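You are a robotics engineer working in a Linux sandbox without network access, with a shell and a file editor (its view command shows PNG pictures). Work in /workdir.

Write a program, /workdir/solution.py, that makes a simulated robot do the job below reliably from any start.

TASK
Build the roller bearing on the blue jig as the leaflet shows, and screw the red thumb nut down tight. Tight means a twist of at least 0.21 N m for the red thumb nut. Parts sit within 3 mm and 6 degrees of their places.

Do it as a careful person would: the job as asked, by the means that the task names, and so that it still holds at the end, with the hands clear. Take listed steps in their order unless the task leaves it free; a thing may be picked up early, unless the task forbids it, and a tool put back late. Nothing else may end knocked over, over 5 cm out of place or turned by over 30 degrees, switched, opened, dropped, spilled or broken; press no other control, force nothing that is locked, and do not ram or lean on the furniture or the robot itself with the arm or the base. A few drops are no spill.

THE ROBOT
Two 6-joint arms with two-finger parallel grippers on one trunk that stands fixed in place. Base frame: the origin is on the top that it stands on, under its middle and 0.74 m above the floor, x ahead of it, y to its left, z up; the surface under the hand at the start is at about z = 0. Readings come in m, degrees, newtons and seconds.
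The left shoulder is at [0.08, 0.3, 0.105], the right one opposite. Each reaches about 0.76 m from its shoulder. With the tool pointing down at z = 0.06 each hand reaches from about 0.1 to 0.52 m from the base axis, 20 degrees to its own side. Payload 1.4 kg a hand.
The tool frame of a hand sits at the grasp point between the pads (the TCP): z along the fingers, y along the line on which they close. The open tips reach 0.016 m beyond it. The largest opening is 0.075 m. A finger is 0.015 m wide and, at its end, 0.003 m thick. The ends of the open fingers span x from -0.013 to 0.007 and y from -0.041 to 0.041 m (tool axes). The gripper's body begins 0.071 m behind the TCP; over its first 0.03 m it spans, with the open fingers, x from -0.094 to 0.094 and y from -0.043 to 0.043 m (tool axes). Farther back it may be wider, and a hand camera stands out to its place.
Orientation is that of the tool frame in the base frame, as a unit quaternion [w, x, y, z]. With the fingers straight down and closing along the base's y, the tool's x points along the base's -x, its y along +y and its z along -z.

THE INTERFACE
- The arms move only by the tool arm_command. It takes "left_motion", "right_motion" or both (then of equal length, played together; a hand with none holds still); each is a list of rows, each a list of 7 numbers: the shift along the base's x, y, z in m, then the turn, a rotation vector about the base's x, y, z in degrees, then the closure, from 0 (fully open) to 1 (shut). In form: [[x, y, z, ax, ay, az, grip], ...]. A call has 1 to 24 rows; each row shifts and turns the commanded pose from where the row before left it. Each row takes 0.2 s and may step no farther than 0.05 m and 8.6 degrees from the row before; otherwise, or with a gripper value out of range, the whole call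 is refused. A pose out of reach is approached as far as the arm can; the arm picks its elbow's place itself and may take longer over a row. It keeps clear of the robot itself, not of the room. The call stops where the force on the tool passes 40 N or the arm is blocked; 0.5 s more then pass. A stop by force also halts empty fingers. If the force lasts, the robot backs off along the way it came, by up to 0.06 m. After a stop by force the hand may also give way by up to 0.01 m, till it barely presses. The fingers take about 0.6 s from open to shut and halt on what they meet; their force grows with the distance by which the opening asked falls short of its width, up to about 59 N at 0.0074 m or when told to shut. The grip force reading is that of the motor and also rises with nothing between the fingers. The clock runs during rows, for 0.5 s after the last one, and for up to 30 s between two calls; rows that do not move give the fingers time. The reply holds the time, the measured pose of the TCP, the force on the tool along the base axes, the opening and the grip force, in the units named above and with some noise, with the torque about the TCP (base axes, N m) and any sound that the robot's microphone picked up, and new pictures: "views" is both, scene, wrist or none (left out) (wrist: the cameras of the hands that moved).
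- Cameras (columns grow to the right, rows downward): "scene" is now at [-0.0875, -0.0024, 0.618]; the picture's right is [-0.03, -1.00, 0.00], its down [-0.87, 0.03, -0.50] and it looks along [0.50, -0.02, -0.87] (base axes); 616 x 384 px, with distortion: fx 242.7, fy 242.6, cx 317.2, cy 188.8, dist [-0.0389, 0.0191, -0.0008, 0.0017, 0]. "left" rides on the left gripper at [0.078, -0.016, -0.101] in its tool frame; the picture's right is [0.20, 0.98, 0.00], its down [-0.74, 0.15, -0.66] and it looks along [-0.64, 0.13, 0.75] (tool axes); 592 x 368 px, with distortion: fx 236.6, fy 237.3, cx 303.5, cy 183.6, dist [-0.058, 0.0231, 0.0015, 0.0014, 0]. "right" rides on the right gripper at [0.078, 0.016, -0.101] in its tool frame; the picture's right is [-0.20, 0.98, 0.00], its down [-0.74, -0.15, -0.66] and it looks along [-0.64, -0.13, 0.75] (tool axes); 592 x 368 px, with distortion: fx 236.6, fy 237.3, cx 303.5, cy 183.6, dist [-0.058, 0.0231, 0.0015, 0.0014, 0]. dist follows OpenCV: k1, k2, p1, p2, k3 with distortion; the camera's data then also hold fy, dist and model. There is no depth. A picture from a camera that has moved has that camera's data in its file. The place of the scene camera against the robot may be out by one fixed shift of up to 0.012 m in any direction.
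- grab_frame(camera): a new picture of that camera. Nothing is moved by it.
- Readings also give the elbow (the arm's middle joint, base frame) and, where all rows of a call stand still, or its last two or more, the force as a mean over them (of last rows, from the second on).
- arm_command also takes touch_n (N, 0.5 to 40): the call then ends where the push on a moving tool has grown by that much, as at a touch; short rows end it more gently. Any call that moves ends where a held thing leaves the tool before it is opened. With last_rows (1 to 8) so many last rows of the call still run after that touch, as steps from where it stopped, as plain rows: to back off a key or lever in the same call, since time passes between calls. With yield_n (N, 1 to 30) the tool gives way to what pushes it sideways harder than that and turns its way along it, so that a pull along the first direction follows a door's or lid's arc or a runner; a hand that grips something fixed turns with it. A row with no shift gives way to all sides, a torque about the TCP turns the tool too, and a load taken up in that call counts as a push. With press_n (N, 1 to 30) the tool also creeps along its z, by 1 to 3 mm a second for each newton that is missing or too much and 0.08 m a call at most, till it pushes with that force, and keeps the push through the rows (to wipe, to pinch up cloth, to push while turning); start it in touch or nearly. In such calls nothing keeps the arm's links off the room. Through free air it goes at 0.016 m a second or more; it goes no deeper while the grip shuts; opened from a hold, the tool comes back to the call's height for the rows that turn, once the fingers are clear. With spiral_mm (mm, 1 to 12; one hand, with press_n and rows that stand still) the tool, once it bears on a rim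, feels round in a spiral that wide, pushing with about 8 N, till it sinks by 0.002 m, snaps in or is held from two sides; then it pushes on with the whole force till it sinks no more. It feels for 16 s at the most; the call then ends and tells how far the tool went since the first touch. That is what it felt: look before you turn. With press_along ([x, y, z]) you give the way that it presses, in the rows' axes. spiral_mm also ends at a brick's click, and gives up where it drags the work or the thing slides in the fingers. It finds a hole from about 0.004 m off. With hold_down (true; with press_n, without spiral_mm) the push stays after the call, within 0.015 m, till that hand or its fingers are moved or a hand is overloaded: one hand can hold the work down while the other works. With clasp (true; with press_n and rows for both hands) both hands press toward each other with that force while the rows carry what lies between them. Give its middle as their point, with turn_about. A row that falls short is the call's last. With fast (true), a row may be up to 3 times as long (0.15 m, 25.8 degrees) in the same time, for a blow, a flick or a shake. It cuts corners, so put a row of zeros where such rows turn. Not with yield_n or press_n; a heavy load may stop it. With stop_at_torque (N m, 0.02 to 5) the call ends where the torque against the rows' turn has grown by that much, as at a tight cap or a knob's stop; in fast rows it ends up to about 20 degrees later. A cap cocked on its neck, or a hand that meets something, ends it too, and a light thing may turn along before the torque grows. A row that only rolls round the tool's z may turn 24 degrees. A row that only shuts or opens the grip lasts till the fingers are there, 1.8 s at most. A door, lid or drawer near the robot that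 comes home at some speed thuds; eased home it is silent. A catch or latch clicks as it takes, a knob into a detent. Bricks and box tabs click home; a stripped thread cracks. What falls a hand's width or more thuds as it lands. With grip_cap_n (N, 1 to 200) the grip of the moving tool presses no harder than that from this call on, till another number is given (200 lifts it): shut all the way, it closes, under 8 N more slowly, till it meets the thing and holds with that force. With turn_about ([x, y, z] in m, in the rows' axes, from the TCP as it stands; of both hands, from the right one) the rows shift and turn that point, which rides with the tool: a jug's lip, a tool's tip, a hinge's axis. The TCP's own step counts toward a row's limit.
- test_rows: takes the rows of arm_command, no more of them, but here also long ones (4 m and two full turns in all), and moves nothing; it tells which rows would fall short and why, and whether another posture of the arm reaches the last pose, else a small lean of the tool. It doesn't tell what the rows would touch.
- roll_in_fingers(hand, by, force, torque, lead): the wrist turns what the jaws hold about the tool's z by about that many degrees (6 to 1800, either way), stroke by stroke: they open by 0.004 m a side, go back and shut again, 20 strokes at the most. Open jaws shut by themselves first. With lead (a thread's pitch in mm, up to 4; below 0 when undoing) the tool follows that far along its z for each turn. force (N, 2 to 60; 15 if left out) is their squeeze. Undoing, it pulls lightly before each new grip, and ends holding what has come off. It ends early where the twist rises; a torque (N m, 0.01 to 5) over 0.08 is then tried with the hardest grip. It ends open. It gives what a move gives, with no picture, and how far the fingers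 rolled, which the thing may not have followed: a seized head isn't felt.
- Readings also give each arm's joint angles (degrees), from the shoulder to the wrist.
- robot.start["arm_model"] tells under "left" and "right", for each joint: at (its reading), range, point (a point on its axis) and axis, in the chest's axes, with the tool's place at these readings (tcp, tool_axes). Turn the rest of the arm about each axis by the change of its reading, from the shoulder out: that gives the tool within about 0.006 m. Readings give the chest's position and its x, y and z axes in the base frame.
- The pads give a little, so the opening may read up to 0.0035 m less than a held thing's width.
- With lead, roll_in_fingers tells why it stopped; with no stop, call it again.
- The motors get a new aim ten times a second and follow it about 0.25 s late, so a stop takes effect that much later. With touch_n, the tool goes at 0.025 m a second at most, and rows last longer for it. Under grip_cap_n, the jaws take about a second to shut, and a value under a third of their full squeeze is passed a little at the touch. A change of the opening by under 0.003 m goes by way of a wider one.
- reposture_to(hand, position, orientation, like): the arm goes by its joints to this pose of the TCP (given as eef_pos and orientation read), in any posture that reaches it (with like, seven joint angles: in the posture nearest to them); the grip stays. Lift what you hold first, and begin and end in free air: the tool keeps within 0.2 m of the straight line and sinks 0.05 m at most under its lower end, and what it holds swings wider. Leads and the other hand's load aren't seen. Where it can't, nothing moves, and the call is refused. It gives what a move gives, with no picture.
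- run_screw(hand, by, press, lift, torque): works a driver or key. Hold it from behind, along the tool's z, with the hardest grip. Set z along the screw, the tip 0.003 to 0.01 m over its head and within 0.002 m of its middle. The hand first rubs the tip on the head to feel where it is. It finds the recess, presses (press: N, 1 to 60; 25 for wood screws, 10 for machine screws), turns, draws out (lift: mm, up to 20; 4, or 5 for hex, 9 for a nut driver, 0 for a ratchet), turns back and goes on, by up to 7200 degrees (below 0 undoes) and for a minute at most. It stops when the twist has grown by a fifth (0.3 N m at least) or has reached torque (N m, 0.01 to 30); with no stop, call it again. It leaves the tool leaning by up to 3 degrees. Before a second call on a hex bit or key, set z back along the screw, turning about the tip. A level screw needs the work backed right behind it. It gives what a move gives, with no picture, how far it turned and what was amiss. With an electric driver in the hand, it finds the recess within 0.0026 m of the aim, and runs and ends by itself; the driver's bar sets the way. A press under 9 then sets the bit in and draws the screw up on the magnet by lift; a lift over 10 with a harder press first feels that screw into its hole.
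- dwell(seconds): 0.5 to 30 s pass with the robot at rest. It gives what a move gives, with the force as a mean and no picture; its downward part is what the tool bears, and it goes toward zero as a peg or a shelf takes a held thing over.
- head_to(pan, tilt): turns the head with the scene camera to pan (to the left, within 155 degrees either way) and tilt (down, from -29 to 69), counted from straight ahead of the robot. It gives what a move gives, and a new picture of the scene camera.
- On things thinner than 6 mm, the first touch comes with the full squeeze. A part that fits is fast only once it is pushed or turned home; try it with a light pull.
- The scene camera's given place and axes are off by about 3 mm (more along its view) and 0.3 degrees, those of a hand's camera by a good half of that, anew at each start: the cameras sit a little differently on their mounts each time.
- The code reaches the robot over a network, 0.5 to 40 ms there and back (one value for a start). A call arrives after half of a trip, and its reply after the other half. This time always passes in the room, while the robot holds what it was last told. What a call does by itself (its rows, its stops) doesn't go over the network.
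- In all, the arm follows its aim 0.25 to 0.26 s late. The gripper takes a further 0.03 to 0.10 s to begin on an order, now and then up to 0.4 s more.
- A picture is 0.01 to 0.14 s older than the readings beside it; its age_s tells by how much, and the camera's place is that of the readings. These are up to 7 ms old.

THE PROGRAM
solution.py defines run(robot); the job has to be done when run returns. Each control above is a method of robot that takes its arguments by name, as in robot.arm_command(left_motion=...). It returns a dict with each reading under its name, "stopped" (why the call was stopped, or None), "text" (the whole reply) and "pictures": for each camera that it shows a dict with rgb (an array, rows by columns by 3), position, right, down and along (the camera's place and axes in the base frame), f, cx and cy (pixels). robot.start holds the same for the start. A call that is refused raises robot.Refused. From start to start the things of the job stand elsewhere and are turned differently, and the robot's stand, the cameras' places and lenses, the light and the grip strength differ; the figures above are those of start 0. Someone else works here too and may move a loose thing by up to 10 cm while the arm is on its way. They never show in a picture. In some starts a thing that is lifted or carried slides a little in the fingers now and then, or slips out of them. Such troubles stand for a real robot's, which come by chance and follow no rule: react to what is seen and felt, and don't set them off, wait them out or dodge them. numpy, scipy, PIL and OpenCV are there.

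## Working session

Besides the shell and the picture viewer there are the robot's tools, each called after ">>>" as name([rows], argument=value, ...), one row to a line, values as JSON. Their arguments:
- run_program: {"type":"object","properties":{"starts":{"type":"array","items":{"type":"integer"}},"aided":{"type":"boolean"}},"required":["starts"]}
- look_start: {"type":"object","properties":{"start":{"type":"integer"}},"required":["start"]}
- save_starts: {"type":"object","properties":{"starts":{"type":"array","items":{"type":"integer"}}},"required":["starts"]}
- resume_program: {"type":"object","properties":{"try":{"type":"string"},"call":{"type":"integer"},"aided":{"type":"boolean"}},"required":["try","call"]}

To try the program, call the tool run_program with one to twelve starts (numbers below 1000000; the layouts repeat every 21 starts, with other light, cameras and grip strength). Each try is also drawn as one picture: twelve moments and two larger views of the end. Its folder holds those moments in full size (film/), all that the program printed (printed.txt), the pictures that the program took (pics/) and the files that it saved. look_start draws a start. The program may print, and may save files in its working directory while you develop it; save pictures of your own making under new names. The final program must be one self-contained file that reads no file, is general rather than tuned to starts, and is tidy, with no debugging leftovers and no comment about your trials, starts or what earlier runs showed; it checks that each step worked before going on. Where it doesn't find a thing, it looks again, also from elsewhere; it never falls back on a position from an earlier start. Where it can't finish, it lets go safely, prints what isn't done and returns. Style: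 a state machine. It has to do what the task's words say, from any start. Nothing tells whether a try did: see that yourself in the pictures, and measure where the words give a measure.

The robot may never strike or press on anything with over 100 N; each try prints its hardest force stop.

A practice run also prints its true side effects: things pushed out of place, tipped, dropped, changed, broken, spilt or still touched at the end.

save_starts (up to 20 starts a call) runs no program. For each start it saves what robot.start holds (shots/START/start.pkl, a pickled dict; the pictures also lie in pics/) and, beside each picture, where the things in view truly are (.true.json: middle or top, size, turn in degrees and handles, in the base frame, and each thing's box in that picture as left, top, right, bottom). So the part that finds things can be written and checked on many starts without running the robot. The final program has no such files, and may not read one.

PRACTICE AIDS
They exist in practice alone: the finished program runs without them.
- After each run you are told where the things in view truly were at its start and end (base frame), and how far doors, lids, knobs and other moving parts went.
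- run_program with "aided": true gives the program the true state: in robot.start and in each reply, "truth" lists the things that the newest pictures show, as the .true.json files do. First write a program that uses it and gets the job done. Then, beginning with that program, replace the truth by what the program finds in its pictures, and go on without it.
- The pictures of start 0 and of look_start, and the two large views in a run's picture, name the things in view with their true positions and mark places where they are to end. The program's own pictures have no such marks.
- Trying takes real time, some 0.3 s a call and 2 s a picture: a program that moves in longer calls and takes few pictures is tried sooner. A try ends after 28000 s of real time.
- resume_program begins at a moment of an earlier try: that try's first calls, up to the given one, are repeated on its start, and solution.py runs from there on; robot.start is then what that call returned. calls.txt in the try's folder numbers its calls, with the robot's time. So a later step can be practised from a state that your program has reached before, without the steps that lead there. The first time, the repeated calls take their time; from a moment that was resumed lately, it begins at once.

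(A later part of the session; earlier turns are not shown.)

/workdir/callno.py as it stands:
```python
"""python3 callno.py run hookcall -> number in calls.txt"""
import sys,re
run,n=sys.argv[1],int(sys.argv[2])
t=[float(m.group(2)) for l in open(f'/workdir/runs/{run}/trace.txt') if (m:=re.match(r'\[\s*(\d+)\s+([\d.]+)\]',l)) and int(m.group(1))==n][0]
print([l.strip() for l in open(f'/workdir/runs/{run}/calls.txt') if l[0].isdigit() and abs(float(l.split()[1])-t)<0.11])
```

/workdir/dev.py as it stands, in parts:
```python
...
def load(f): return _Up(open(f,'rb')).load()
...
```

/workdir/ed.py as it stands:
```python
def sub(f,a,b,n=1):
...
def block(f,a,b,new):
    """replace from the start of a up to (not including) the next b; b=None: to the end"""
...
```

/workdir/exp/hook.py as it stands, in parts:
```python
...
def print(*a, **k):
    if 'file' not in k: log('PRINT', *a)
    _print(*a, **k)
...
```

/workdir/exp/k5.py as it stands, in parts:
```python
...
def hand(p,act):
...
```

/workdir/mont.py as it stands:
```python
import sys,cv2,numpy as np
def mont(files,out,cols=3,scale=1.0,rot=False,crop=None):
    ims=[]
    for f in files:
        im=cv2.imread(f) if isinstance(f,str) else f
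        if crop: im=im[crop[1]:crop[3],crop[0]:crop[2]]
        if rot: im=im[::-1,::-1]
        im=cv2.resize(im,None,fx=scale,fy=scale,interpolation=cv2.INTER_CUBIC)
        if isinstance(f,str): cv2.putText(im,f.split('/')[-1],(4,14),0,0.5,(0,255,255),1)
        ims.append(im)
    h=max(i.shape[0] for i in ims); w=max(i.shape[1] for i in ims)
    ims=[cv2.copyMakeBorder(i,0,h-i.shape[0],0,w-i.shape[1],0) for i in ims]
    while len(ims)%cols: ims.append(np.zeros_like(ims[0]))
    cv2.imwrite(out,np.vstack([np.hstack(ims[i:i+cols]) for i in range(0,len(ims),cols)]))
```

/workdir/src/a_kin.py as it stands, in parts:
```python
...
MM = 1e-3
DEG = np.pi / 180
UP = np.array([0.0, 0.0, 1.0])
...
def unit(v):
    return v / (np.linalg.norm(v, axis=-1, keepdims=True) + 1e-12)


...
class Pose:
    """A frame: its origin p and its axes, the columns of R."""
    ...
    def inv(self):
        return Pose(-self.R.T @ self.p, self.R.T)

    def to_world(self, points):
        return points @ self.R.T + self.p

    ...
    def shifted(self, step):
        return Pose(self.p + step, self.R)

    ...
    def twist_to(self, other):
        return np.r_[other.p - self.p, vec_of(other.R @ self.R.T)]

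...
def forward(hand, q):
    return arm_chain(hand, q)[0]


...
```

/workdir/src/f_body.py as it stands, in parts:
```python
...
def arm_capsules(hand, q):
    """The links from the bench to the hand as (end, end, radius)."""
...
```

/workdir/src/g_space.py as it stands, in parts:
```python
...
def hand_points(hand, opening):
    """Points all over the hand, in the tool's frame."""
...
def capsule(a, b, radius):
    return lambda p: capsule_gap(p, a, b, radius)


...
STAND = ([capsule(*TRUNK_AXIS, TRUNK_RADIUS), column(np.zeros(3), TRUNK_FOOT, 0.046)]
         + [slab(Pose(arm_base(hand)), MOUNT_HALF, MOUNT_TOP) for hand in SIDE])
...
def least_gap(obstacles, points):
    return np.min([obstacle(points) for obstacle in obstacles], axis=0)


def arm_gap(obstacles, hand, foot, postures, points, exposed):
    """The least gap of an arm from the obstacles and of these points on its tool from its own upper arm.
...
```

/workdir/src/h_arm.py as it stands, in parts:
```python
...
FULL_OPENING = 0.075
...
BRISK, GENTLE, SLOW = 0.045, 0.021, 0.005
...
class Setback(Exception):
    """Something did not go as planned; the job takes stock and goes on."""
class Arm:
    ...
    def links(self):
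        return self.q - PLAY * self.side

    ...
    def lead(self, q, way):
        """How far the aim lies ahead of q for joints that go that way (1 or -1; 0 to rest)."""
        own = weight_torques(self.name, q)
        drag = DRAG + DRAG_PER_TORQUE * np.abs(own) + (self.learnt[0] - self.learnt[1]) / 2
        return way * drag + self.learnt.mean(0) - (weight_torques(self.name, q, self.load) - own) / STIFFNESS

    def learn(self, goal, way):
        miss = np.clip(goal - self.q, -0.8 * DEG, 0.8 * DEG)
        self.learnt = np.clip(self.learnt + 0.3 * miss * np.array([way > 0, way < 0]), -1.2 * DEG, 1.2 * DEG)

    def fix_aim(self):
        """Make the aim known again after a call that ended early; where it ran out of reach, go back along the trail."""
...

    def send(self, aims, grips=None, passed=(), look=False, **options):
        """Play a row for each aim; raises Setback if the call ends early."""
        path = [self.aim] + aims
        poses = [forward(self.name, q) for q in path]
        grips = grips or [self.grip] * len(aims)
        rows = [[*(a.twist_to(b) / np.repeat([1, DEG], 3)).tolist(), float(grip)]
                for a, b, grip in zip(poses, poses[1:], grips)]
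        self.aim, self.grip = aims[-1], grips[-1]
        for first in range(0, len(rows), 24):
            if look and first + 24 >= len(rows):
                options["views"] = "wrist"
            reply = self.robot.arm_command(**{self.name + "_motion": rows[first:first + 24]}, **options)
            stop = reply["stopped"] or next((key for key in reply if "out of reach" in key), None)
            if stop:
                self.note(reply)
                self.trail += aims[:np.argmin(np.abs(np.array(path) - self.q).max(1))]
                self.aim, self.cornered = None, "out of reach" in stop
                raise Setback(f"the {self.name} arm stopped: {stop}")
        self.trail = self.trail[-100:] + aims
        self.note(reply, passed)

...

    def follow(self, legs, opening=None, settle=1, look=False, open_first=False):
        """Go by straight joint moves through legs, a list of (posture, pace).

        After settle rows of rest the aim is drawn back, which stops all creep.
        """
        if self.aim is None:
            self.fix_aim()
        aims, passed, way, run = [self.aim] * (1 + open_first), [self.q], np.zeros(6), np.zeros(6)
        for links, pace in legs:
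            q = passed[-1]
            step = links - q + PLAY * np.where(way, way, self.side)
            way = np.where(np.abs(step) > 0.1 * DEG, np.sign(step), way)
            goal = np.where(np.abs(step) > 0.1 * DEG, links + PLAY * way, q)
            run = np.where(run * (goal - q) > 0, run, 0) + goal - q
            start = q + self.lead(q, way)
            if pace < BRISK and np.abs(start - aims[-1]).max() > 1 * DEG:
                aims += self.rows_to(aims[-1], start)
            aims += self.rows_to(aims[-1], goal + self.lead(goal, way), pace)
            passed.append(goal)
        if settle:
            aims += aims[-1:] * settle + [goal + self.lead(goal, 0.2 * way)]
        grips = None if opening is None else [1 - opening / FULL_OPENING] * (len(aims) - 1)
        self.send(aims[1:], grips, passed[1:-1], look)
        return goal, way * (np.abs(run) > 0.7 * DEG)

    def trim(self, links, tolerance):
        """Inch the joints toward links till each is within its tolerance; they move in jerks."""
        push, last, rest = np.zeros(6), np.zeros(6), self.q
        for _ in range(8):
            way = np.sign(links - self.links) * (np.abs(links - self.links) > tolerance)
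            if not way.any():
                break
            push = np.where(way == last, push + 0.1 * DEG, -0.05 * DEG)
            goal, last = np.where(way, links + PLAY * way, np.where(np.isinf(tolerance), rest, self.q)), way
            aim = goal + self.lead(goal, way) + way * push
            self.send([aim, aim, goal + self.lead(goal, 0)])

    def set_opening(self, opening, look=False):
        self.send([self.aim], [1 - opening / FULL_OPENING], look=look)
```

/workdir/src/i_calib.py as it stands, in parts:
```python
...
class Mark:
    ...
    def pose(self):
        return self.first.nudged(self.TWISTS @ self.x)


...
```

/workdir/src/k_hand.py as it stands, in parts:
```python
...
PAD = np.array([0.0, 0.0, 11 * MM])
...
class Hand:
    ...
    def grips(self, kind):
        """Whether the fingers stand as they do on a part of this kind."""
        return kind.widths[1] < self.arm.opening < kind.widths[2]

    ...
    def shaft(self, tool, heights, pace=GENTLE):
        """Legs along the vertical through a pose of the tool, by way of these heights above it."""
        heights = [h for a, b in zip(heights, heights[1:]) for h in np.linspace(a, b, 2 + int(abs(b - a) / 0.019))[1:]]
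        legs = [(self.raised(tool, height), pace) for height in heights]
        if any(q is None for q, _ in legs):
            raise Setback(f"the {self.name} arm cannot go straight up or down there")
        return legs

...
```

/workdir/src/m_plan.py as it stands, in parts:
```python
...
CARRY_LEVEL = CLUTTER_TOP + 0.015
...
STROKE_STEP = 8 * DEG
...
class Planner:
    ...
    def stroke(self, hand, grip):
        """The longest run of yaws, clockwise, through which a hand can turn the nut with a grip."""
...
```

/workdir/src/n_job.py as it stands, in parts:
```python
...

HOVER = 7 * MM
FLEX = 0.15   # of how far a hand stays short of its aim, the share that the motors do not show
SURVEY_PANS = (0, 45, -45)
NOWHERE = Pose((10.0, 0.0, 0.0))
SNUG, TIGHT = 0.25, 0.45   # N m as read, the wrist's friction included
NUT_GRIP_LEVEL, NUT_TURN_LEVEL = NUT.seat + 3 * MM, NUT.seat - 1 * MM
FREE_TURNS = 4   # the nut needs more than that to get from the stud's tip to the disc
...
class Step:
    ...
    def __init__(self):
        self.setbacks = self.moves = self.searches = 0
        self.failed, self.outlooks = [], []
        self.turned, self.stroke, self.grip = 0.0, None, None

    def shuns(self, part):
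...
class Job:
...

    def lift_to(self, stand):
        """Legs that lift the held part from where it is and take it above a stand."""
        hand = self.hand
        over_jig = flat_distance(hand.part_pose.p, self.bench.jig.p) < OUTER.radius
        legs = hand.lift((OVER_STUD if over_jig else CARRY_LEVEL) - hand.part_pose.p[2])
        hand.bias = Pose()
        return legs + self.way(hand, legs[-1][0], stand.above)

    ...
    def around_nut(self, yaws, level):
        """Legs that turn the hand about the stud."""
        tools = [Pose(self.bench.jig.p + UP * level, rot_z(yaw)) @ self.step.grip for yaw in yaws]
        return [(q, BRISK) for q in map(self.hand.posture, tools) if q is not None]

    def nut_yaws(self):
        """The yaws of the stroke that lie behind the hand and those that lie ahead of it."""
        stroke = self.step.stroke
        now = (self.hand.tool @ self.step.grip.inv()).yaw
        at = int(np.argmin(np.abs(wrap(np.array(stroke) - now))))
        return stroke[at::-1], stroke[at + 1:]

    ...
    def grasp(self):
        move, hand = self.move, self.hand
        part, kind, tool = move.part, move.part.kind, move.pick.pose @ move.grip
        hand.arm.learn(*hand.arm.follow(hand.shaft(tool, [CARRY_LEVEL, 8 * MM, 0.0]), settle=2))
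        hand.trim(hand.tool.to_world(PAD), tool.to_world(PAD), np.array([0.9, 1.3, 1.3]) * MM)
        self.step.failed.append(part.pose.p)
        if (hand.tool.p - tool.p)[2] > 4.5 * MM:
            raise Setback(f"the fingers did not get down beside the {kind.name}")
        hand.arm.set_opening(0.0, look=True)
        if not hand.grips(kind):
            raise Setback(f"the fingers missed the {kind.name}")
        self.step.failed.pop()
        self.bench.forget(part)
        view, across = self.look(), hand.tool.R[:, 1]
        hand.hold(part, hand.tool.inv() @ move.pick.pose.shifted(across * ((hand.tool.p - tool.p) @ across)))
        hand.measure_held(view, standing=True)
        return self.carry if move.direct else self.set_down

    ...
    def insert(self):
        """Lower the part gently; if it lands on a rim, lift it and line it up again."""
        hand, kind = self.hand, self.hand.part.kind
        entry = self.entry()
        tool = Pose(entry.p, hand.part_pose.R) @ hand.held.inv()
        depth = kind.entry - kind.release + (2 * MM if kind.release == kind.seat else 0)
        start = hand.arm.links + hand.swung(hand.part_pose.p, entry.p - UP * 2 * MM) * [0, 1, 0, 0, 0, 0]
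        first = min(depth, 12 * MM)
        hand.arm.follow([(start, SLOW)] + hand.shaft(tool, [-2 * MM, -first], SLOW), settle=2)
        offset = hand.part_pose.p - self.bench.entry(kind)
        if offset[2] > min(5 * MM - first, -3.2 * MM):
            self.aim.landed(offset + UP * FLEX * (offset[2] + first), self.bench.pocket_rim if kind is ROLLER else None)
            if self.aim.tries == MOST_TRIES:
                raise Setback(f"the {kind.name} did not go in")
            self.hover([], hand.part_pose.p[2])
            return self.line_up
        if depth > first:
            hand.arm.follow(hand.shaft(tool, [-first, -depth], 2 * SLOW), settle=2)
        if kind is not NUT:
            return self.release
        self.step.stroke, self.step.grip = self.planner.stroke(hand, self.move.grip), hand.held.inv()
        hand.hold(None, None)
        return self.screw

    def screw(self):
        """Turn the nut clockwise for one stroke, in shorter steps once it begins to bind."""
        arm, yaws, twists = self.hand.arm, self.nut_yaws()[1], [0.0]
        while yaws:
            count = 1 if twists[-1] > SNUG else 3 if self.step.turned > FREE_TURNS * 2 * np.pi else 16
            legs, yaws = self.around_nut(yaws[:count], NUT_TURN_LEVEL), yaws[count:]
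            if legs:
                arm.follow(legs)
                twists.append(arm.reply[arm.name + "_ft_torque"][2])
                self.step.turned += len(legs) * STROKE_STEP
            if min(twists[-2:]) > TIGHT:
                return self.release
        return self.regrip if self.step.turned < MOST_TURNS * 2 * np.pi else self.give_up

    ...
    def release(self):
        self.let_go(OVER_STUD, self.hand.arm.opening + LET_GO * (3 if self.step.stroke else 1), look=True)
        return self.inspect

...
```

```bash
cd /workdir && awk -F'[][]' '$2+0>=384 && $2+0<=400' runs/037_start125/trace.txt | cut -c1-200; cat > exp/q2.py <<'E'
from dev import *
class Stop(Exception): pass
def gaps(name,q,opening):
    pts=forward(name,q).to_world(hand_points(name,opening)); links=arm_capsules(name,q)
    return np.array([o(pts).min() for o in STAND]+[capsule(*links[k])(pts).min() for k in (0,1)]+[min(least_gap(STAND,np.linspace(a,b,8)).min()-r for a,b,r in links[2:])])*1e3
for n in (390,):
    job,state,_=load(f'runs/037_start125/job{n}.pkl'); h=job.hand; arm=h.arm
    def send(aims,*a,**k):
        print(n,state,h.name,'zeros',np.round(h.eye.zeros/DEG,1))
        for q in [arm.q,arm.aim]+aims[:6]: print('   ',np.round(forward(h.name,q).p*1e3,1),np.round(q/DEG,1),np.round(gaps(h.name,q,arm.opening),1))
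        raise Stop
    arm.send=send
    try: job.release()
    except Stop: pass
E
python3 -c "exec(open('exp/q2.py').read())"
```

```text
[384  945.0]     arm_command right 6 p [328.4  21.4  91.3] w 29.9 F [-0.9, 0.3, 0.1] T 0.07 4.1s
[384  945.0]       miss [ 0.26 -0.92  0.86 -0.74  0.21 -1.1 ] mm [-1.1   1.68  2.56]
[385  946.8]     arm_command right 6 p [328.   20.1  91.1] w 29.9 F [-0.3, -1.3, 0.2] T 0.05 4.2s
[385  946.8]       miss [ 0.33 -0.68  0.46 -0.5  -0.05 -0.9 ] mm [-0.7   1.66  2.7 ]
[386  948.5]     arm_command right 6 p [327.1  18.7  90.4] w 29.9 F [0.1, -1.2, 0.3] T 0.07 3.9s
[386  948.5]       miss [ 0.39 -0.73  0.48 -0.67 -0.38 -0.82] mm [-0.09  1.63  2.92]
[387  950.3]     arm_command right 6 p [326.1  17.8  89.9] w 29.9 F [1.9, 0.6, 1.9] T 0.12 5.0s
[387  950.3]       miss [ 0.46 -0.9   0.71 -0.95 -0.68 -1.33] mm [0.38 1.04 2.95]
[388  952.2]     arm_command right 7 p [324.6  16.9  89.4] w 29.8 F [0.3, -0.5, 0.4] T 0.43 7.1s
[388  952.2]       miss [ 0.34 -0.84  0.59 -1.04 -0.78 -3.16] mm [ 1.47 -0.62  2.95]
[389  953.6]     arm_command right 4 p [324.1  17.1  89. ] w 29.8 F [2.5, 1.3, 5.1] T 0.55 4.8s
[389  953.6]       miss [ 0.35 -0.24 -0.3  -0.5  -0.41 -3.79] mm [0.91 0.46 2.74]
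[390  954.9]     arm_command right 4 p [323.4  17.2  88.8] w 29.9 F [2.4, 1.7, 2.6] T 0.64 4.3s
[390  954.9]       miss [ 0.32 -0.9   0.75 -1.39 -0.31 -4.12] mm [0.23 0.11 2.7 ]
[390  954.9] == release 17
[391  956.7]     arm_command right 7 p [323.3  17.6  88.8] w 48.0 F [0.4, 0.3, -0.7] T 0.03 6.7s
[391  956.7] PRINT Setback: the right arm stopped: right hand out of reach, approached as far as the arm can
[391  956.7] == recover 17
[391  956.7] == regrip 17
[392  957.6]     reposture_to right 0 p [324.5   9.9  97.7] w 48.1 F [-1.5, 0.0, -1.9] T -0.01 1.0s
[393  963.0]     arm_command right 24 p [324.9  21.4  92.3] w 50.3 F [1.9, 2.2, 0.0] T -0.01 5.8s
[394  964.6]     arm_command right 5 p [326.4  21.2  92.1] w 50.3 F [-0.9, 0.1, -0.4] T -0.02 2.1s
[394  964.6]       miss [ 0.04 -0.32  0.45 -0.    0.01  0.65] mm [-1.38 -1.73  0.21]
[395  965.5]     arm_command right 1 p [327.   23.3  92.1] w 30.4 F [-0.3, 1.0, -0.7] T 0.03 2.5s
[395  965.5] == screw 17
[396  967.3]     arm_command right 6 p [326.7  24.1  92.2] w 30.4 F [0.8, -1.0, 0.7] T 0.9 6.4s
[396  967.3]       miss [ 0.07 -0.7   0.15  0.97 -0.05 -6.2 ] mm [-0.28  0.51  4.21]
[397  968.6]     arm_command right 4 p [328.   22.9  92. ] w 30.4 F [1.1, -2.1, 2.0] T 1.03 4.6s
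[397  968.6]       miss [ 0.17 -0.6   0.07  1.17 -0.02 -6.36] mm [-0.58  0.28  3.96]
[397  968.6] == release 17
[398  970.8]     arm_command right 7 p [327.   21.  110.6] w 48.0 F [-0.5, -2.2, -0.5] T -0.05 4.6s
[398  970.8]       miss [ 0.03 -0.1   0.39 -0.11 -0.03  1.25] mm [-1.28 -1.45 -0.96]
[398  970.8] == inspect 17
[398  970.8]       fit sight jig_shape sup 1.00 n 73 d [-0.47  0.51  0.85] [ 0.19 -0.64  0.09]
[398  970.8]       look bias [ 0.56 -0.48 -0.67] [-0.05  0.08 -0.2 ]
[398  970.8]       fit seated close_nut_shape sup 0.78 n 47 d [0.25 0.82 0.04] [-0. -0. -0.]
[398  970.8] == choose 18
[398  970.8]    built [('inn', array([-0.4 ,  0.36]), 0.0), ('cag', array([-0.58, -0.95]), -1.5)] jig [322.24  20.24   0.  ] 0.0
[398  970.8] == finish 18
[399  976.8]     arm_command right 24 p [ 133.9 -590.2  148.9] w 75.3 F [0.8, -2.7, 1.3] T -0.01 5.0s
[400  978.3]     arm_command right 5 p [   7.9 -573.8  150.2] w 75.3 F [-1.7, -1.8, 0.8] T 0.02 1.5s
[400  978.3]       miss [-0.2  -0.49  0.47 -0.2  -0.35 -1.07] mm [-2.52  1.79  0.17]
[400  978.3] PRINT The bearing is built and the thumb nut is tight.
[400  978.3] end
390 release right zeros [-0.5 -0.2  0.4 -0.7  2.4  4.4]
    [323.5  17.2  88.8] [ 47.8  34.9 -23.8  76.3  -7.   60.1] [216.4 169.6 129.8 204.1 280.6 202.  203.9]
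    [321.5  16.2  89.7] [ 47.4  35.1 -24.2  77.9  -6.3  64.4] [222.  174.5 130.6 200.8 278.3 199.2 206. ]
    [321.5  16.2  89.7] [ 47.4  35.1 -24.2  77.9  -6.3  64.4] [222.  174.5 130.6 200.8 278.3 199.2 206. ]
    [325.3  16.   82.8] [ 47.5  36.3 -24.6  77.1  -7.   60.8] [218.7 173.9 132.2 206.2 281.  200.2 203.7]
    [326.1  15.2  93.1] [ 47.3  36.6 -27.4  79.7  -7.   60.9] [223.3 175.  134.6 207.  281.3 193.2 203. ]
    [326.2  15.3 103.6] [ 47.3  36.9 -30.4  82.3  -7.   60.9] [226.9 175.1 134.9 207.1 281.9 186.1 202. ]
    [326.2  15.3 103.6] [ 47.3  36.9 -30.4  82.3  -7.   60.9] [226.9 175.1 134.9 207.1 281.9 186.1 202. ]
    [326.2  15.3 103.6] [ 47.3  36.9 -30.4  82.3  -7.   60.9] [226.9 175.1 134.9 207.1 281.9 186.1 202. ]
```

```bash
cd /workdir && python3 callno.py 037_start125 391; ls runs/037_start125 | grep -v "pkl"; sed -n 388,394p runs/037_start125/calls.txt | cut -c1-900; python3 - <<'E'
from dev import *
job,state,_=load('runs/037_start125/job391.pkl'); r=job.hand.arm.reply
for k,v in r.items():
    if k not in('pictures','truth'): print(k,':',str(v)[:700])
E
grep -h "out of reach" runs/03[3-7]*/trace.txt | wc -l; grep -c "out of reach" runs/03[3-7]*/trace.txt | grep -v ":0"
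```

```text
['391 956.7 s arm_command']
calls.txt
film
film.png
pics
printed.txt
solution.py
trace.txt
388 952.2 s arm_command
389 953.6 s arm_command
390 954.9 s arm_command
391 956.7 s arm_command
392 957.6 s reposture_to
393 963.0 s arm_command
394 964.6 s arm_command
stopped : None
text : time_s: 956.7
left_eef_pos: [0.0094, 0.5768, 0.1534]
left_orientation: [-0.067, 0.761, -0.641, -0.074]
left_ft_force: [0.6, 0.4, 0.5]
left_ft_torque: [-0.05, 0.04, 0.03]
left_gripper_width: 0.0751
left_finger_force: 0.0
left_joint angles: [-100.6, 1.4, 0.0, 95.9, 71.4, 89.5, -0.7]
left_elbow: [0.0558, 0.3243, 0.3695]
right_eef_pos: [0.3233, 0.0176, 0.0888]
right_orientation: [0.063, 0.106, 0.992, -0.018]
right_ft_force: [0.4, 0.3, -0.7]
right_ft_torque: [-0.02, -0.02, 0.03]
right_gripper_width: 0.048
right_finger_force: 0.0
right_joint angles: [47.9, 34.9, 0.0, 66.1, 76.3, 97.1, 60.0]
right_elbow: [0.1765, -0.1747, 0.321]
right hand out of reach, approached as far as the arm can: row 1 (row 
time_s : 956.7
left_eef_pos : [0.0094, 0.5768, 0.1534]
left_orientation : [-0.067, 0.761, -0.641, -0.074]
left_ft_force : [0.6, 0.4, 0.5]
left_ft_torque : [-0.05, 0.04, 0.03]
left_gripper_width : 0.0751
left_finger_force : 0.0
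left_joint angles : [-100.6, 1.4, 0.0, 95.9, 71.4, 89.5, -0.7]
left_elbow : [0.0558, 0.3243, 0.3695]
right_eef_pos : [0.3233, 0.0176, 0.0888]
right_orientation : [0.063, 0.106, 0.992, -0.018]
right_ft_force : [0.4, 0.3, -0.7]
right_ft_torque : [-0.02, -0.02, 0.03]
right_gripper_width : 0.048
right_finger_force : 0.0
right_joint angles : [47.9, 34.9, 0.0, 66.1, 76.3, 97.1, 60.0]
right_elbow : [0.1765, -0.1747, 0.321]
right hand out of reach, approached as far as the arm can : row 1 (row 1: the arm can't take that pose from this posture; short by 0.0 m and 5.0 degrees)
right joints allow a turn about the tool's z of : [50.0, -180.0]
chest position : [-0.0, 0.0001, 0.105]
chest axes : [[1.0, 0.0, 0.0], [0.0, 1.0, 0.0], [0.0, 0.0, 1.0]]
head pan, tilt : [-45.0, 61.9]
45
runs/035_start112/trace.txt:4
runs/035_start116/trace.txt:2
runs/035_start117/trace.txt:10
runs/035_start129/trace.txt:10
runs/037_start112/trace.txt:1
runs/037_start117/trace.txt:11
runs/037_start125/trace.txt:1
runs/037_start129/trace.txt:6
```

```bash
cd /workdir && f=$(ls runs/*/rows.pkl | tail -1); python3 - <<E
import pickle
o=pickle.load(open('$f','rb'))
import collections,re
c=collections.Counter(re.sub(r'[\d.]+','N',x[3])[:230] for x in o)
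for k,v in c.most_common(8): print(v,repr(k))
print([x[3] for x in o if 'short' not in x[3]][:2])
E
grep -n "def close_disc_shape" -B14 -A40 src/d_shapes.py; sed -n 1,101p src/d_shapes.py
```

```text
50 'every row is in reach'
30 "left hand would fall short: row N, N, N, N, N, N (row N: the arm would meet the robot's body; short by N m and N degrees; no clear posture reaches the last pose from here)"
30 "left hand would fall short: row N, N, N, N, N, N, N, N (row N: the arm would meet the robot's body; short by N m and N degrees; no clear posture reaches the last pose from here)"
28 "left hand would fall short: row N, N, N, N, N, N, N, N, N, N (row N: the arm would meet the robot's body; short by N m and N degrees; no clear posture reaches the last pose from here)"
25 "left hand would fall short: row N, N, N, N, N, N, N (row N: the arm would meet the robot's body; short by N m and N degrees; no clear posture reaches the last pose from here)"
23 "left hand would fall short: row N, N, N, N (row N: the arm would meet the robot's body; short by N m and N degrees; no clear posture reaches the last pose from here)"
21 "left hand would fall short: row N, N, N, N, N, N, N, N, N, N, N (row N: the arm would meet the robot's body; short by N m and N degrees; no clear posture reaches the last pose from here)"
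20 "left hand would fall short: row N, N, N, N, N, N, N, N, N (row N: the arm would meet the robot's body; short by N m and N degrees; no clear posture reaches the last pose from here)"
['every row is in reach', 'every row is in reach']
200-    """A roller that lies along the x axis; its end faces and its underside mirror the bench."""
201-    radius, half = 7.5 * MM, 12 * MM
202-    lying = Pose(UP * radius, rot_y(np.pi / 2))
203-    eye = lying.to_local(eye)
204-    top = np.pi + wrap(np.arctan2(eye[1], eye[0]) - np.pi) / 2
205-    arc = circle_edge(radius, 0.0, BRIGHT, 8, start=top - 0.9, span=1.8)
206-    ends = [Outline(arc.points + UP * s * half, arc.along, UP * s, BRIGHT) for s in (-1, 1)]
207-    return joined(ends + [flanks(radius - 0.5 * MM, -half + MM, half - MM, BRIGHT, 10, eye)]).moved(lying)
208-
209-
210-def disc_shape(eye):
211-    return near_half(27 * MM, 9 * MM, BLACK, 40, eye, far=True, span=1) + near_half(27 * MM, 2 * MM, BLACK, 24, eye)
212-
213-
214:def close_disc_shape(eye):
215-    """Over the jig anything may lie behind the disc."""
216-    return disc_shape(eye).cued(ANY)
217-
218-
219-def nut_shape(eye):
220-    return (near_half(14.9 * MM, 15.9 * MM, STEEL, 30, eye, far=True, span=1) + near_half(14.9 * MM, 2.3 * MM, RED, 16, eye)
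221-            + circle_edge(4.2 * MM, 15.9 * MM, -DARK, 14, bore=True))
222-
223-
224-def close_nut_shape(eye):
225-    """Over the jig only its colour sets the nut off."""
226-    return nut_shape(eye).cued(RED)


# --------------------------------------------------------------------------
# What the things look like.  Each frame has its origin in the middle of the
# thing's foot; a tube is (bore, radius, foot, top).
# --------------------------------------------------------------------------

STEEL = np.array([1.0, -0.9, 0.5])
DARK = np.array([-0.3, -0.4, -0.3])
BLACK = np.array([0.5, -1.4, 0.5])
BLUE = np.array([-0.1, -0.9, 1.0])
BRASS = np.array([0.8, 0.1, -0.9])
ORANGE = np.array([0.9, -0.3, -0.6])
RED = np.array([0.6, -0.6, 0.0])
BRIGHT = np.array([0.5, -0.2, 0.6])
ANY = np.zeros(3)
PAPER = np.array([0.8, -0.5, 0.3])

PLATE_HALF, PLATE_TOP = 70 * MM, 12 * MM
POST = (0.0, 21.9 * MM, PLATE_TOP, 56.5 * MM)
STUD = (0.0, 4 * MM, POST[3], 81 * MM)
TRAY_HALF, TRAY_PITCH, TRAY_HOLE = np.array([64.4, 85.6]) * MM, 42 * MM, 7.7 * MM
LEAFLET_HALF, LEAFLET_SLANT, LEAFLET_LEAN, LEAFLET_DEPTH = 0.217, 0.31, 30 * DEG, 0.19
POCKETS = 12
POCKET_STEP = 2 * np.pi / POCKETS
PITCH_RADIUS, POCKET_RADIUS = 36.75 * MM, 8.4 * MM
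CAGE_BASE = (33.2 * MM, 41.5 * MM, 0.0, 5 * MM)
CAGE_TOP = 26 * MM


def unhidden(edges, eye, tubes):
    for tube in tubes:
        edges = edges[~behind(edges.points, eye, tube, -0.5 * MM)]
    return edges


def near_half(radius, z, cue, count, eye, far=False, bore=False, span=0.85):
    """The arc of a circle that is turned toward the eye, or the rest of it."""
    half = np.arccos(min(radius / max(np.hypot(eye[0], eye[1]), 1e-6), 1.0))
    half = (np.pi - half if far else half) * span
    return circle_edge(radius, z, cue, count, bore, np.arctan2(eye[1], eye[0]) + far * np.pi - half, 2 * half)


def flanks(radius, foot, top, cue, count, eye):
    """The two lines along which a cylinder's side turns away from the eye."""
    half = np.arccos(min(radius / max(np.hypot(eye[0], eye[1]), 1e-6), 1.0))
    a, b = (heading(np.arctan2(eye[1], eye[0]) + s * half) for s in (-1, 1))
    return (line_edge(a * radius + UP * foot, a * radius + UP * top, a, cue, count)
            + line_edge(b * radius + UP * foot, b * radius + UP * top, b, cue, count))


def slab_shape(half, cue, eye):
    edges = []
    for k in range(4):
        out, side = heading(k * np.pi / 2), heading((k + 1) * np.pi / 2) * (half[1 - k % 2] - 5 * MM)
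        near = eye @ out > half[k % 2]
        middle = out * (half[k % 2] - 0.4 * MM) + UP * 0.9 * MM if near else out * half[k % 2] + UP * (PLATE_TOP - 0.5 * MM)
        edges.append(line_edge(middle - side, middle + side, out, cue, 30))
    return joined(edges)


def plate_shape(eye):
    return unhidden(slab_shape([PLATE_HALF] * 2, BLUE, eye), eye, [(0.0, POST[1] + 3 * MM, 0.0, POST[3] + 3 * MM)])


def jig_shape(eye):
    post = (near_half(POST[1] - 0.4 * MM, POST[3] - 1.6 * MM, DARK, 24, eye, far=True)
            + flanks(POST[1], POST[2] + 8 * MM, POST[3] - 3 * MM, DARK, 8, eye))
    return plate_shape(eye) + post[~behind(post.points, eye, STUD, 1.5 * MM)]


def tray_shape(eye):
    hole = circle_edge(TRAY_HOLE, PLATE_TOP, np.array([0.7, 0.3, 0.0]), 12, bore=True)
    holes = [hole.moved(Pose(np.array([i, j, 0]) * TRAY_PITCH)) for i in (-1, 0, 1) for j in (-1.5, -0.5, 0.5, 1.5)]
    return joined(holes + [slab_shape(TRAY_HALF, ORANGE, eye)])


def leaflet_corners():
    rise = np.array([np.sin(LEAFLET_LEAN), 0, np.cos(LEAFLET_LEAN)]) * LEAFLET_SLANT
    left, right = np.array([0, LEAFLET_HALF, 0]), np.array([0, -LEAFLET_HALF, 0])
    return np.array([left, right, right + rise, left + rise, left + [LEAFLET_DEPTH, 0, 0], right + [LEAFLET_DEPTH, 0, 0]])


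def leaflet_shape(eye):
    left, right, top_right, top_left = leaflet_corners()[:4]
    return (line_edge(left, right, (-1, 0, 0), PAPER, 40)
            + line_edge(right, (right + top_right) / 2, (0, -1, 0), PAPER, 12)
            + line_edge(left, (left + top_left) / 2, (0, 1, 0), PAPER, 12))


def finger_shape(opening):
    edges = []
    for s in (1, -1):
        def at(x, y, z):
            return np.array([x * MM, s * (opening / 2 + y * MM), z * MM])
        edges += [line_edge(at(-8.8, 0, 12), at(-24.5, 0, -8), (0, -s, 0), DARK, 14),
                  line_edge(at(6.33, 3.36, 10), at(6.33, 6.55, -8), (0, s, 0), DARK, 14),
                  line_edge(at(5.58, 0.8, 16), at(5.58, 1.8, 16), UP, DARK, 3)]
    return joined(edges)
```

```bash
cd /workdir && cat src/c_fit.py; cat exp/o6.py exp/o7.py
```

```text
# --------------------------------------------------------------------------
# Fitting outlines to pictures
# --------------------------------------------------------------------------


class Outline:
    """Edge points of a body, the way along the edge and out of it at each, and a
    cue: the colour weights by which the inside should exceed the outside, or
    zeros if any change of colour will do."""

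    def __init__(self, points, along, out, cue):
        self.points = np.asarray(points, float).reshape(-1, 3)
        self.along, self.out, self.cue = (np.broadcast_to(a, self.points.shape) for a in (along, out, cue))

    def fields(self):
        return self.points, self.along, self.out, self.cue

    def __add__(self, other):
        return joined([self, other])

    def __getitem__(self, keep):
        return Outline(*(a[keep] for a in self.fields()))

    def __len__(self):
        return len(self.points)

    def cued(self, cue):
        return Outline(self.points, self.along, self.out, cue)

    def moved(self, pose):
        return Outline(pose.to_world(self.points), self.along @ pose.R.T, self.out @ pose.R.T, self.cue)


def joined(outlines):
    return Outline(*(np.vstack(parts) for parts in zip(*(outline.fields() for outline in outlines))))


def circle_edge(radius, z, cue, count, bore=False, start=0.0, span=2 * np.pi):
    a = start + (np.arange(count) + 0.5) * span / count
    out = np.c_[np.cos(a), np.sin(a), 0 * a]
    return Outline(out * radius + UP * z, np.cross(UP, out), -out if bore else out, cue)


def line_edge(a, b, out, cue, count):
    a, b = np.array(a, float), np.array(b, float)
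    return Outline(a + np.outer((np.arange(count) + 0.5) / count, b - a), unit(b - a), np.array(out, float), cue)


def behind(points, eye, tube, margin=0.0):
    """Which points a tube (bore, radius, foot, top) about the z axis hides from the eye."""
    bore, radius, foot, top = tube
    d = eye - points
    dz = np.where(np.abs(d[:, 2]) < 1e-9, 1e-9, d[:, 2])
    ends = np.sort(np.c_[foot - margin - points[:, 2], top + margin - points[:, 2]] / dz[:, None], axis=1).clip(0, 1)
    nearest = -(points[:, :2] * d[:, :2]).sum(1) / ((d[:, :2] ** 2).sum(1) + 1e-12)
    steps = np.c_[ends, np.clip(nearest, ends[:, 0], ends[:, 1])]
    r = np.linalg.norm(points[:, None, :2] + steps[..., None] * d[:, None, :2], axis=2)
    return (ends[:, 1] > ends[:, 0]) & (r[:, 2] < radius + margin) & (r.max(1) > bore - margin)


def in_picture(view, edges):
    """Pixels and outward normals of edges that are given in the base frame."""
    pixels = view.project(edges.points)
    along = unit(view.project(edges.points + 1e-4 * edges.along) - pixels)
    normal = np.c_[along[:, 1], -along[:, 0]]
    out = view.project(edges.points + 1e-4 * edges.out) - pixels
    return pixels, normal * np.where((normal * out).sum(1) < 0, -1, 1)[:, None]


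def contrast(step, cue):
    return np.where(cue.any(-1), (step * cue).sum(-1), 0.6 * np.linalg.norm(step, axis=-1))


def edge_steps(view, pixels, normal, cue, reach):
    """Where along each normal the cued colour step lies, and how strong it is."""
    pitch = 0.25
    along = np.arange(-reach - 1, reach + 1.01, pitch)
    colour = view.sample(pixels[:, None] + normal[:, None] * along[None, :, None], True)
    step, along = contrast(colour[:, :-6] - colour[:, 6:], cue[:, None]), along[3:-3]
    peak = (step[:, 1:-1] >= step[:, :-2]) & (step[:, 1:-1] > step[:, 2:])
    k = (np.where(peak, step[:, 1:-1], 0) * (1 - 0.4 * (along[1:-1] / reach) ** 2)).argmax(1) + 1
    rows = np.arange(len(k))
    a, b, c = step[rows, k - 1], step[rows, k], step[rows, k + 1]
    shift = np.clip((a - c) / np.minimum(2 * (a - 2 * b + c), -1e-9), -1, 1)
    return along[k] + pitch * shift, np.where(peak[rows, k - 1], b, 0)


FAINT_STEP, CLEAR_STEP = 0.025, 0.10


def match_scores(view, edges, shifts, gap=1.2):
    """How well edges in the base frame match the picture after each of the shifts."""
    normal = in_picture(view, edges)[1] * gap
    pixels = view.project(edges.points[None] + shifts[:, None])
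    step = contrast(view.sample(pixels - normal) - view.sample(pixels + normal), edges.cue)
    seen = view.shows(pixels)
    return (np.tanh(step / CLEAR_STEP) * seen).sum(1) / np.maximum(seen.sum(1), 0.5 * len(edges))


def grid_shifts(radius, pitch, a=(1.0, 0, 0), b=(0, 1.0, 0)):
    steps = np.arange(-np.ceil(radius / pitch), np.ceil(radius / pitch) + 1) * pitch
    i, j = (g.ravel() for g in np.meshgrid(steps, steps))
    keep = np.hypot(i, j) <= radius + 0.5 * pitch
    return np.outer(i[keep], a) + np.outer(j[keep], b)


class Fit:
    """A body's pose as one picture shows it; support is the share of its visible
    edges that were found, information the weight of the twist about pivot."""

    def __init__(self, pose, support=0.0, count=0, information=None, edges=None):
        self.pose, self.support, self.count, self.information, self.edges = pose, support, count, information, edges


def fit_outline(view, shape, pose, spread, search=0.0, prior=None, pivot=None, covers=(), reaches=(3, 2, 1.5, 1.5), slack=0.0):
    """Fit shape (eye -> Outline, in the body's frame) to a view, starting at pose.

    spread holds the doubt about the prior pose (shift, then turn about pivot, in
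    the base frame, or a matrix whose columns are the doubtful twists); search
    is how far to look sideways first; covers are (pose, tube) that hide edges;
    slack is how far an edge may seem to lie from its place, as a chamfer does.
    """
    prior = prior or pose
    pivot = Pose(prior.p if pivot is None else pivot)
    spread = np.diag(spread) if np.ndim(spread) == 1 else spread

    def edges_at(body):
        edges = shape(body.to_local(view.pose.p)).moved(body)
        for frame, tube in covers:
            edges = edges[~behind(frame.to_local(edges.points), frame.to_local(view.pose.p), tube, 1.5 * MM)]
        return edges

    def body_at(twist):
        return pivot.nudged(twist) @ pivot.inv() @ prior

    edges = edges_at(pose)
    if len(edges) < 6:
        return Fit(pose)
    if search:
        pixel = np.linalg.norm(edges.points.mean(0) - view.pose.p) / view.focal[0]
        shifts = grid_shifts(search, max(pixel, search / 25))
        scores = match_scores(view, edges[::1 + len(edges) // 150], shifts)
        pose = pose.shifted(shifts[np.argmax(scores - 0.1 * (shifts ** 2).sum(1) / search ** 2)])
    x = np.linalg.lstsq(spread, pivot.twist_to(pose @ prior.inv() @ pivot), rcond=1e-6)[0]
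    for reach in reaches:
        body = body_at(spread @ x)
        edges = edges_at(body)
        if len(edges) >= 6:
            pixels, normal = in_picture(view, edges)
            seen = view.shows(pixels)
            edges, pixels, normal = edges[seen], pixels[seen], normal[seen]
        if len(edges) < 6:
            return Fit(pose)
        offset, strength = edge_steps(view, pixels, normal, edges.cue, reach)
        trust = np.clip((strength - FAINT_STEP) / (CLEAR_STEP - FAINT_STEP), 0, 1)
        lever = edges.points - (pivot.p + (spread @ x)[:3])
        pull = np.stack([((view.project(edges.points + 1e-5 * e) - pixels) * normal).sum(1) / 1e-5 for e in np.eye(3)], 1)
        slope = np.c_[pull, np.cross(lever, pull)]
        jacobian, step = slope @ spread, np.zeros(len(x))
        noise = 0.25 * np.sqrt(max(1.0, len(edges) / 30))
        for width in (reach, reach / 2, 0.5, 0.4):
            weight = trust / (1 + ((offset - jacobian @ step) / width) ** 2) / noise ** 2
            step = np.linalg.solve(jacobian.T @ (weight[:, None] * jacobian) + np.eye(len(x)),
                                   jacobian.T @ (weight * offset) - x)
        x = x + step
    found = (strength > FAINT_STEP) & (np.abs(offset - jacobian @ step) < np.maximum(0.8, slack * np.linalg.norm(pull, axis=1)))
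    return Fit(body_at(spread @ x), float(found.mean()), int(found.sum()),
               slope.T @ (weight[:, None] * slope), edges)
from dev import *
import os
def collect(kind,per=2,phases=('carry','line_up')):
    V=[]
    for run in sorted(os.listdir('runs')):
        if run<'032' : continue
        c=0
        for n in views(run):
            d=load(f'runs/{run}/view{n:03d}.pkl')
            if d.get('kind') is kind and d.get('truth') and d['phase'] in phases and c<per:
                c+=1; V.append(lview(run,n))
    return V
if __name__=='__main__':
    ims=[]
    for k,h in ((INNER,0.05),(ANGLE,0.05),(DISC,0.045)):
        V=collect(k)
        for v in (V[0],V[3],V[7]): ims.append(close(v,h,430,edges=False,label=v.run[-3:]))
    mont(ims,'v/a.png',3)
exec(open('exp/o6.py').read().split("if __name__")[0])
def groups(eye,bore,top,foot,H,c,f0,dz=0):
    bore,top,foot,H,c,f0,dz=np.array([bore,top,foot,H,c,f0,dz])*MM
    through=near_half(bore+c,c,ANY,30,eye,far=True,bore=True,span=0.6)
    return [near_half(top,H,ANY,40,eye,far=True,span=0.9),near_half(bore+c,H-c,ANY,30,eye,bore=True),near_half(foot,0.0,ANY,30,eye,span=0.9),
            unhidden(through,eye,[(bore,top,H/3,H)]),flanks(top,f0,H-3*MM,ANY,6,eye)]
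def evaluate(V,kind,p,show=False,use=(0,1,2,3)):
    out=[];offs=[];ims=[]
    shape=lambda eye: joined([groups(eye,*p)[i] for i in use])
    for v in V:
        T=[np.array(t['centre']) for t in v.truth if kind.name in t['name']]
        if not T: continue
        doubt=np.r_[2,2,2,0.2,2,0.2]*np.repeat([MM,DEG],3); P=v.tool@v.held
        f=fit_outline(v,shape,P,np.kron(np.eye(2),v.tool.R)*doubt,pivot=v.tool.to_world(PAD),reaches=(5,4,3,2,1.5,1.5))
        c=f.pose.to_world(UP*kind.height/2); e=c-T[0]; e0=P.to_world(UP*kind.height/2)-T[0]
        out.append([e[2]*1e3,f.support,e0[2]*1e3,*(f.pose.R[:2,2]/DEG)])
        o=[]
        for g in groups(f.pose.to_local(v.pose.p),*p):
            if len(g)<3: o.append(np.nan); continue
            g=g.moved(f.pose); px,nm=in_picture(v,g); s=v.shows(px)
            if s.sum()<3: o.append(np.nan); continue
            off,st=edge_steps(v,px[s],nm[s],g.cue[s],3); o.append(np.median(off[st>0.05]) if (st>0.05).any() else np.nan)
        offs.append(o)
        if show: print(v.run[-3:],v.n,np.round(out[-1],2),np.round(o,2))
        ims.append(draw(v,[shape(f.pose.to_local(v.pose.p)).moved(f.pose)],c,0.045,430,f'{v.run} {v.n}'))
    out=np.array(out); print(kind.name,p,'med',np.median(out,0).round(2),'sd',out.std(0).round(2),'offs',np.nanmedian(offs,0).round(2))
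    return ims
import warnings; warnings.simplefilter('ignore')
if __name__=='__main__':
    VI=collect(INNER); VA=collect(ANGLE)
    a=evaluate(VI,INNER,(22.5,29.0,32.5,31,0.5,8)); b=evaluate(VA,ANGLE,(22.5,27.7,32.5,14,0.5,7))
    mont([a[0],a[3],a[7],b[0],b[3],b[7]],'v/a.png',3)
    for p in [(22.5,28.7,32.5,31,0.5,8),(22.5,28.7,32.5,31,0.9,8),(22.5,29.25,32.5,31,0.9,8)]: evaluate(VI,INNER,p)
    for p in [(22.5,27.5,32.5,14,0.9,8),(22.5,28.2,32.5,14,0.9,8),(22.5,27.5,32.2,14,0.2,8)]: evaluate(VA,ANGLE,p)
```

```bash
cd /workdir && cat > exp/e52.py <<'E'
from ed import *
block('h_arm','    def send(self, aims','        self.aim, self.grip = aims[-1]','''    def rows(self, aims, grips=None):
        poses = [forward(self.name, q) for q in [self.aim] + aims]
        return [[*(a.twist_to(b) / np.repeat([1, DEG], 3)).tolist(), float(grip)]
                for a, b, grip in zip(poses, poses[1:], grips or [self.grip] * len(aims))]

    def reaches(self, aims):
        """Whether the robot would go through these aims; it is asked only near its own body or a joint's end."""
        points = hand_points(self.name, self.opening)
        if arm_gap(STAND, self.name, Pose(), aims, points, slice(None)) > 0.025 and min(map(joint_room, aims)) > 0:
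            return True
        return "fall short" not in self.robot.test_rows(**{self.name + "_motion": self.rows(aims[:24])})["text"]

    def send(self, aims, grips=None, passed=(), look=False, **options):
        """Play a row for each aim; raises Setback if the call ends early."""
        path, rows = [self.aim] + aims, self.rows(aims, grips)
''')
sub('h_arm','self.aim, self.grip = aims[-1], grips[-1]','self.aim, self.grip = aims[-1], rows[-1][6]')
block('h_arm','    def follow(self','        aims, passed, way, run =','''    def course(self, legs, settle=1, wait=False):
        """The aims for straight joint moves through legs, a list of (posture, pace); the postures passed; the joints' last way.

        After settle rows of rest the aim is drawn back, which stops all creep.
        """
        if self.aim is None:
            self.fix_aim()
''')
sub('h_arm','[self.aim] * (1 + open_first)','[self.aim] * (1 + wait)')
block('h_arm','        grips = None if opening is None','    def trim(self','''        return aims[1:], passed[1:], way * (np.abs(run) > 0.7 * DEG)

    def follow(self, legs, opening=None, settle=1, look=False, open_first=False):
        aims, passed, way = self.course(legs, settle, open_first)
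        self.send(aims, None if opening is None else [1 - opening / FULL_OPENING] * len(aims), passed[:-1], look)
        return passed[-1], way

''')
sub('h_arm','''            self.send([aim, aim, goal + self.lead(goal, 0)])
''','''            if not self.reaches([aim]):
                break
            self.send([aim, aim, goal + self.lead(goal, 0)])
''')
block('n_job','        part, kind, tool = move.part, move.part.kind, move.pick.pose @ move.grip','        hand.arm.set_opening(0.0, look=True)','''        part, kind = move.part, move.part.kind
        tool, legs = self.descent()
        self.step.failed.append(part.pose.p)
        hand.arm.learn(*hand.arm.follow(legs, settle=2))
        if (hand.tool.p - tool.p)[2] < 9 * MM:
            hand.trim(hand.tool.to_world(PAD), tool.to_world(PAD), np.array([0.9, 1.3, 1.3]) * MM)
        if (hand.tool.p - tool.p)[2] > 4.5 * MM:
            raise Setback(f"the fingers did not get down beside the {kind.name}")
''')
sub('n_job','''    def lift_to(self, stand):''','''    def descent(self):
        """The tool's pose at the part to be taken, and legs down to it, slow beside the part.

        Where the robot would meet its own body, the pads take the part off their middle.
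        """
        move, hand, kind = self.move, self.hand, self.move.part.kind
        along, beside = unit(np.cross(move.grip.R[:, 1], UP)), kind.height - kind.pinch[2] + 8 * MM
        planned = (move.grip.to_world(PAD) - kind.pinch) @ along
        for shift in [0.0] + sorted(PAD_SHIFTS - planned, key=abs):
            tool = move.pick.pose @ move.grip.shifted(along * shift)
            legs = hand.shaft(tool, [CARRY_LEVEL, beside])
            legs += legs[-1:] + hand.shaft(tool, [beside, 0.0], 2 * SLOW)
            if hand.arm.reaches(hand.arm.course(legs)[0]):
                return tool, legs
        raise Setback(f"the {kind.name} is too near the robot's body for this grip")

    def lift_to(self, stand):''')
sub('n_job','HOVER = 7 * MM\n','HOVER = 7 * MM\nPAD_SHIFTS = np.array([-5, -3.5, -2, 2, 3.5, 5]) * MM\n')
sub('n_job','''        self.turned, self.stroke, self.grip = 0.0, None, None
''','''        self.turned, self.twists, self.stroke, self.grip = 0.0, [0.0], None, None
''')
block('n_job','        arm, yaws, twists = self.hand.arm','        return self.regrip if self.step.turned','''        arm, yaws, twists = self.hand.arm, self.nut_yaws()[1], self.step.twists
        while yaws and min(twists[-2:]) < TIGHT:
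            count = 1 if twists[-1] > SNUG else 3 if self.step.turned > FREE_TURNS * 2 * np.pi else 16
            legs, yaws = self.around_nut(yaws[:count], NUT_TURN_LEVEL), yaws[count:]
            if legs:
                arm.follow(legs)
                twists.append(arm.reply[arm.name + "_ft_torque"][2])
                self.step.turned += len(legs) * STROKE_STEP
        if twists[-1] > SNUG:
            arm.send([arm.q + arm.lead(arm.q, 0)])
        if min(twists[-2:]) >= TIGHT:
            return self.release
''')
sub('n_job','''        self.step.stroke, self.step.grip = self.planner.stroke(hand, self.move.grip), hand.held.inv()
''','''        self.step.stroke, self.step.grip, self.step.twists = self.planner.stroke(hand, self.move.grip), hand.held.inv(), [0.0]
''')
E
cat ed.py; python3 -c "exec(open('exp/e52.py').read())"; sed -n 60,135p src/h_arm.py
```

```text
def sub(f,a,b,n=1):
    f='/workdir/'+(f if '.' in f else 'src/'+f+'.py'); s=open(f).read(); assert a in s,(f,a); open(f,'w').write(s.replace(a,b) if n==0 else s.replace(a,b,n))
def block(f,a,b,new):
    """replace from the start of a up to (not including) the next b; b=None: to the end"""
    f='/workdir/'+(f if '.' in f else 'src/'+f+'.py'); s=open(f).read(); i=s.index(a); j=len(s) if b is None else s.index(b,i+len(a)); open(f,'w').write(s[:i]+new+s[j:])

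    def learn(self, goal, way):
        miss = np.clip(goal - self.q, -0.8 * DEG, 0.8 * DEG)
        self.learnt = np.clip(self.learnt + 0.3 * miss * np.array([way > 0, way < 0]), -1.2 * DEG, 1.2 * DEG)

    def fix_aim(self):
        """Make the aim known again after a call that ended early; where it ran out of reach, go back along the trail."""
        self.aim = self.q + self.lead(self.q, 0)
        here = tool = forward(self.name, self.aim)
        while self.cornered and self.trail and (np.abs(here.twist_to(tool)) < BACK_OFF).all():
            self.aim = self.trail.pop()
            tool = forward(self.name, self.aim)
        self.cornered = False
        x, y, z, w = Rotation.from_matrix(tool.R).as_quat()
        self.note(self.robot.reposture_to(hand=self.name, position=tool.p.tolist(), orientation=[w, x, y, z],
                                          like=reading_of_joints(self.name, self.aim)))

    def rows(self, aims, grips=None):
        poses = [forward(self.name, q) for q in [self.aim] + aims]
        return [[*(a.twist_to(b) / np.repeat([1, DEG], 3)).tolist(), float(grip)]
                for a, b, grip in zip(poses, poses[1:], grips or [self.grip] * len(aims))]

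    def reaches(self, aims):
        """Whether the robot would go through these aims; it is asked only near its own body or a joint's end."""
        points = hand_points(self.name, self.opening)
        if arm_gap(STAND, self.name, Pose(), aims, points, slice(None)) > 0.025 and min(map(joint_room, aims)) > 0:
            return True
        return "fall short" not in self.robot.test_rows(**{self.name + "_motion": self.rows(aims[:24])})["text"]

    def send(self, aims, grips=None, passed=(), look=False, **options):
        """Play a row for each aim; raises Setback if the call ends early."""
        path, rows = [self.aim] + aims, self.rows(aims, grips)
        self.aim, self.grip = aims[-1], rows[-1][6]
        for first in range(0, len(rows), 24):
            if look and first + 24 >= len(rows):
                options["views"] = "wrist"
            reply = self.robot.arm_command(**{self.name + "_motion": rows[first:first + 24]}, **options)
            stop = reply["stopped"] or next((key for key in reply if "out of reach" in key), None)
            if stop:
                self.note(reply)
                self.trail += aims[:np.argmin(np.abs(np.array(path) - self.q).max(1))]
                self.aim, self.cornered = None, "out of reach" in stop
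                raise Setback(f"the {self.name} arm stopped: {stop}")
        self.trail = self.trail[-100:] + aims
        self.note(reply, passed)

    def rows_to(self, a, b, pace=BRISK):
        """Aims from a (left out) to b, each within the limits of a row."""
        count = 1
        while True:
            aims = [a + (b - a) * k / count for k in range(count + 1)]
            poses = [forward(self.name, q) for q in aims]
            steps = np.linalg.norm(np.reshape([p.twist_to(n) for p, n in zip(poses, poses[1:])], (-1, 2, 3)), axis=2)
            excess = (steps / [pace, 8.4 * DEG]).max()
            if excess <= 1:
                return aims[1:]
            count = max(count + 1, int(count * excess))

    def course(self, legs, settle=1, wait=False):
        """The aims for straight joint moves through legs, a list of (posture, pace); the postures passed; the joints' last way.

        After settle rows of rest the aim is drawn back, which stops all creep.
        """
        if self.aim is None:
            self.fix_aim()
        aims, passed, way, run = [self.aim] * (1 + wait), [self.q], np.zeros(6), np.zeros(6)
        for links, pace in legs:
            q = passed[-1]
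            step = links - q + PLAY * np.where(way, way, self.side)
            way = np.where(np.abs(step) > 0.1 * DEG, np.sign(step), way)
            goal = np.where(np.abs(step) > 0.1 * DEG, links + PLAY * way, q)
            run = np.where(run * (goal - q) > 0, run, 0) + goal - q
            start = q + self.lead(q, way)
            if pace < BRISK and np.abs(start - aims[-1]).max() > 1 * DEG:
                aims += self.rows_to(aims[-1], start)
            aims += self.rows_to(aims[-1], goal + self.lead(goal, way), pace)
```

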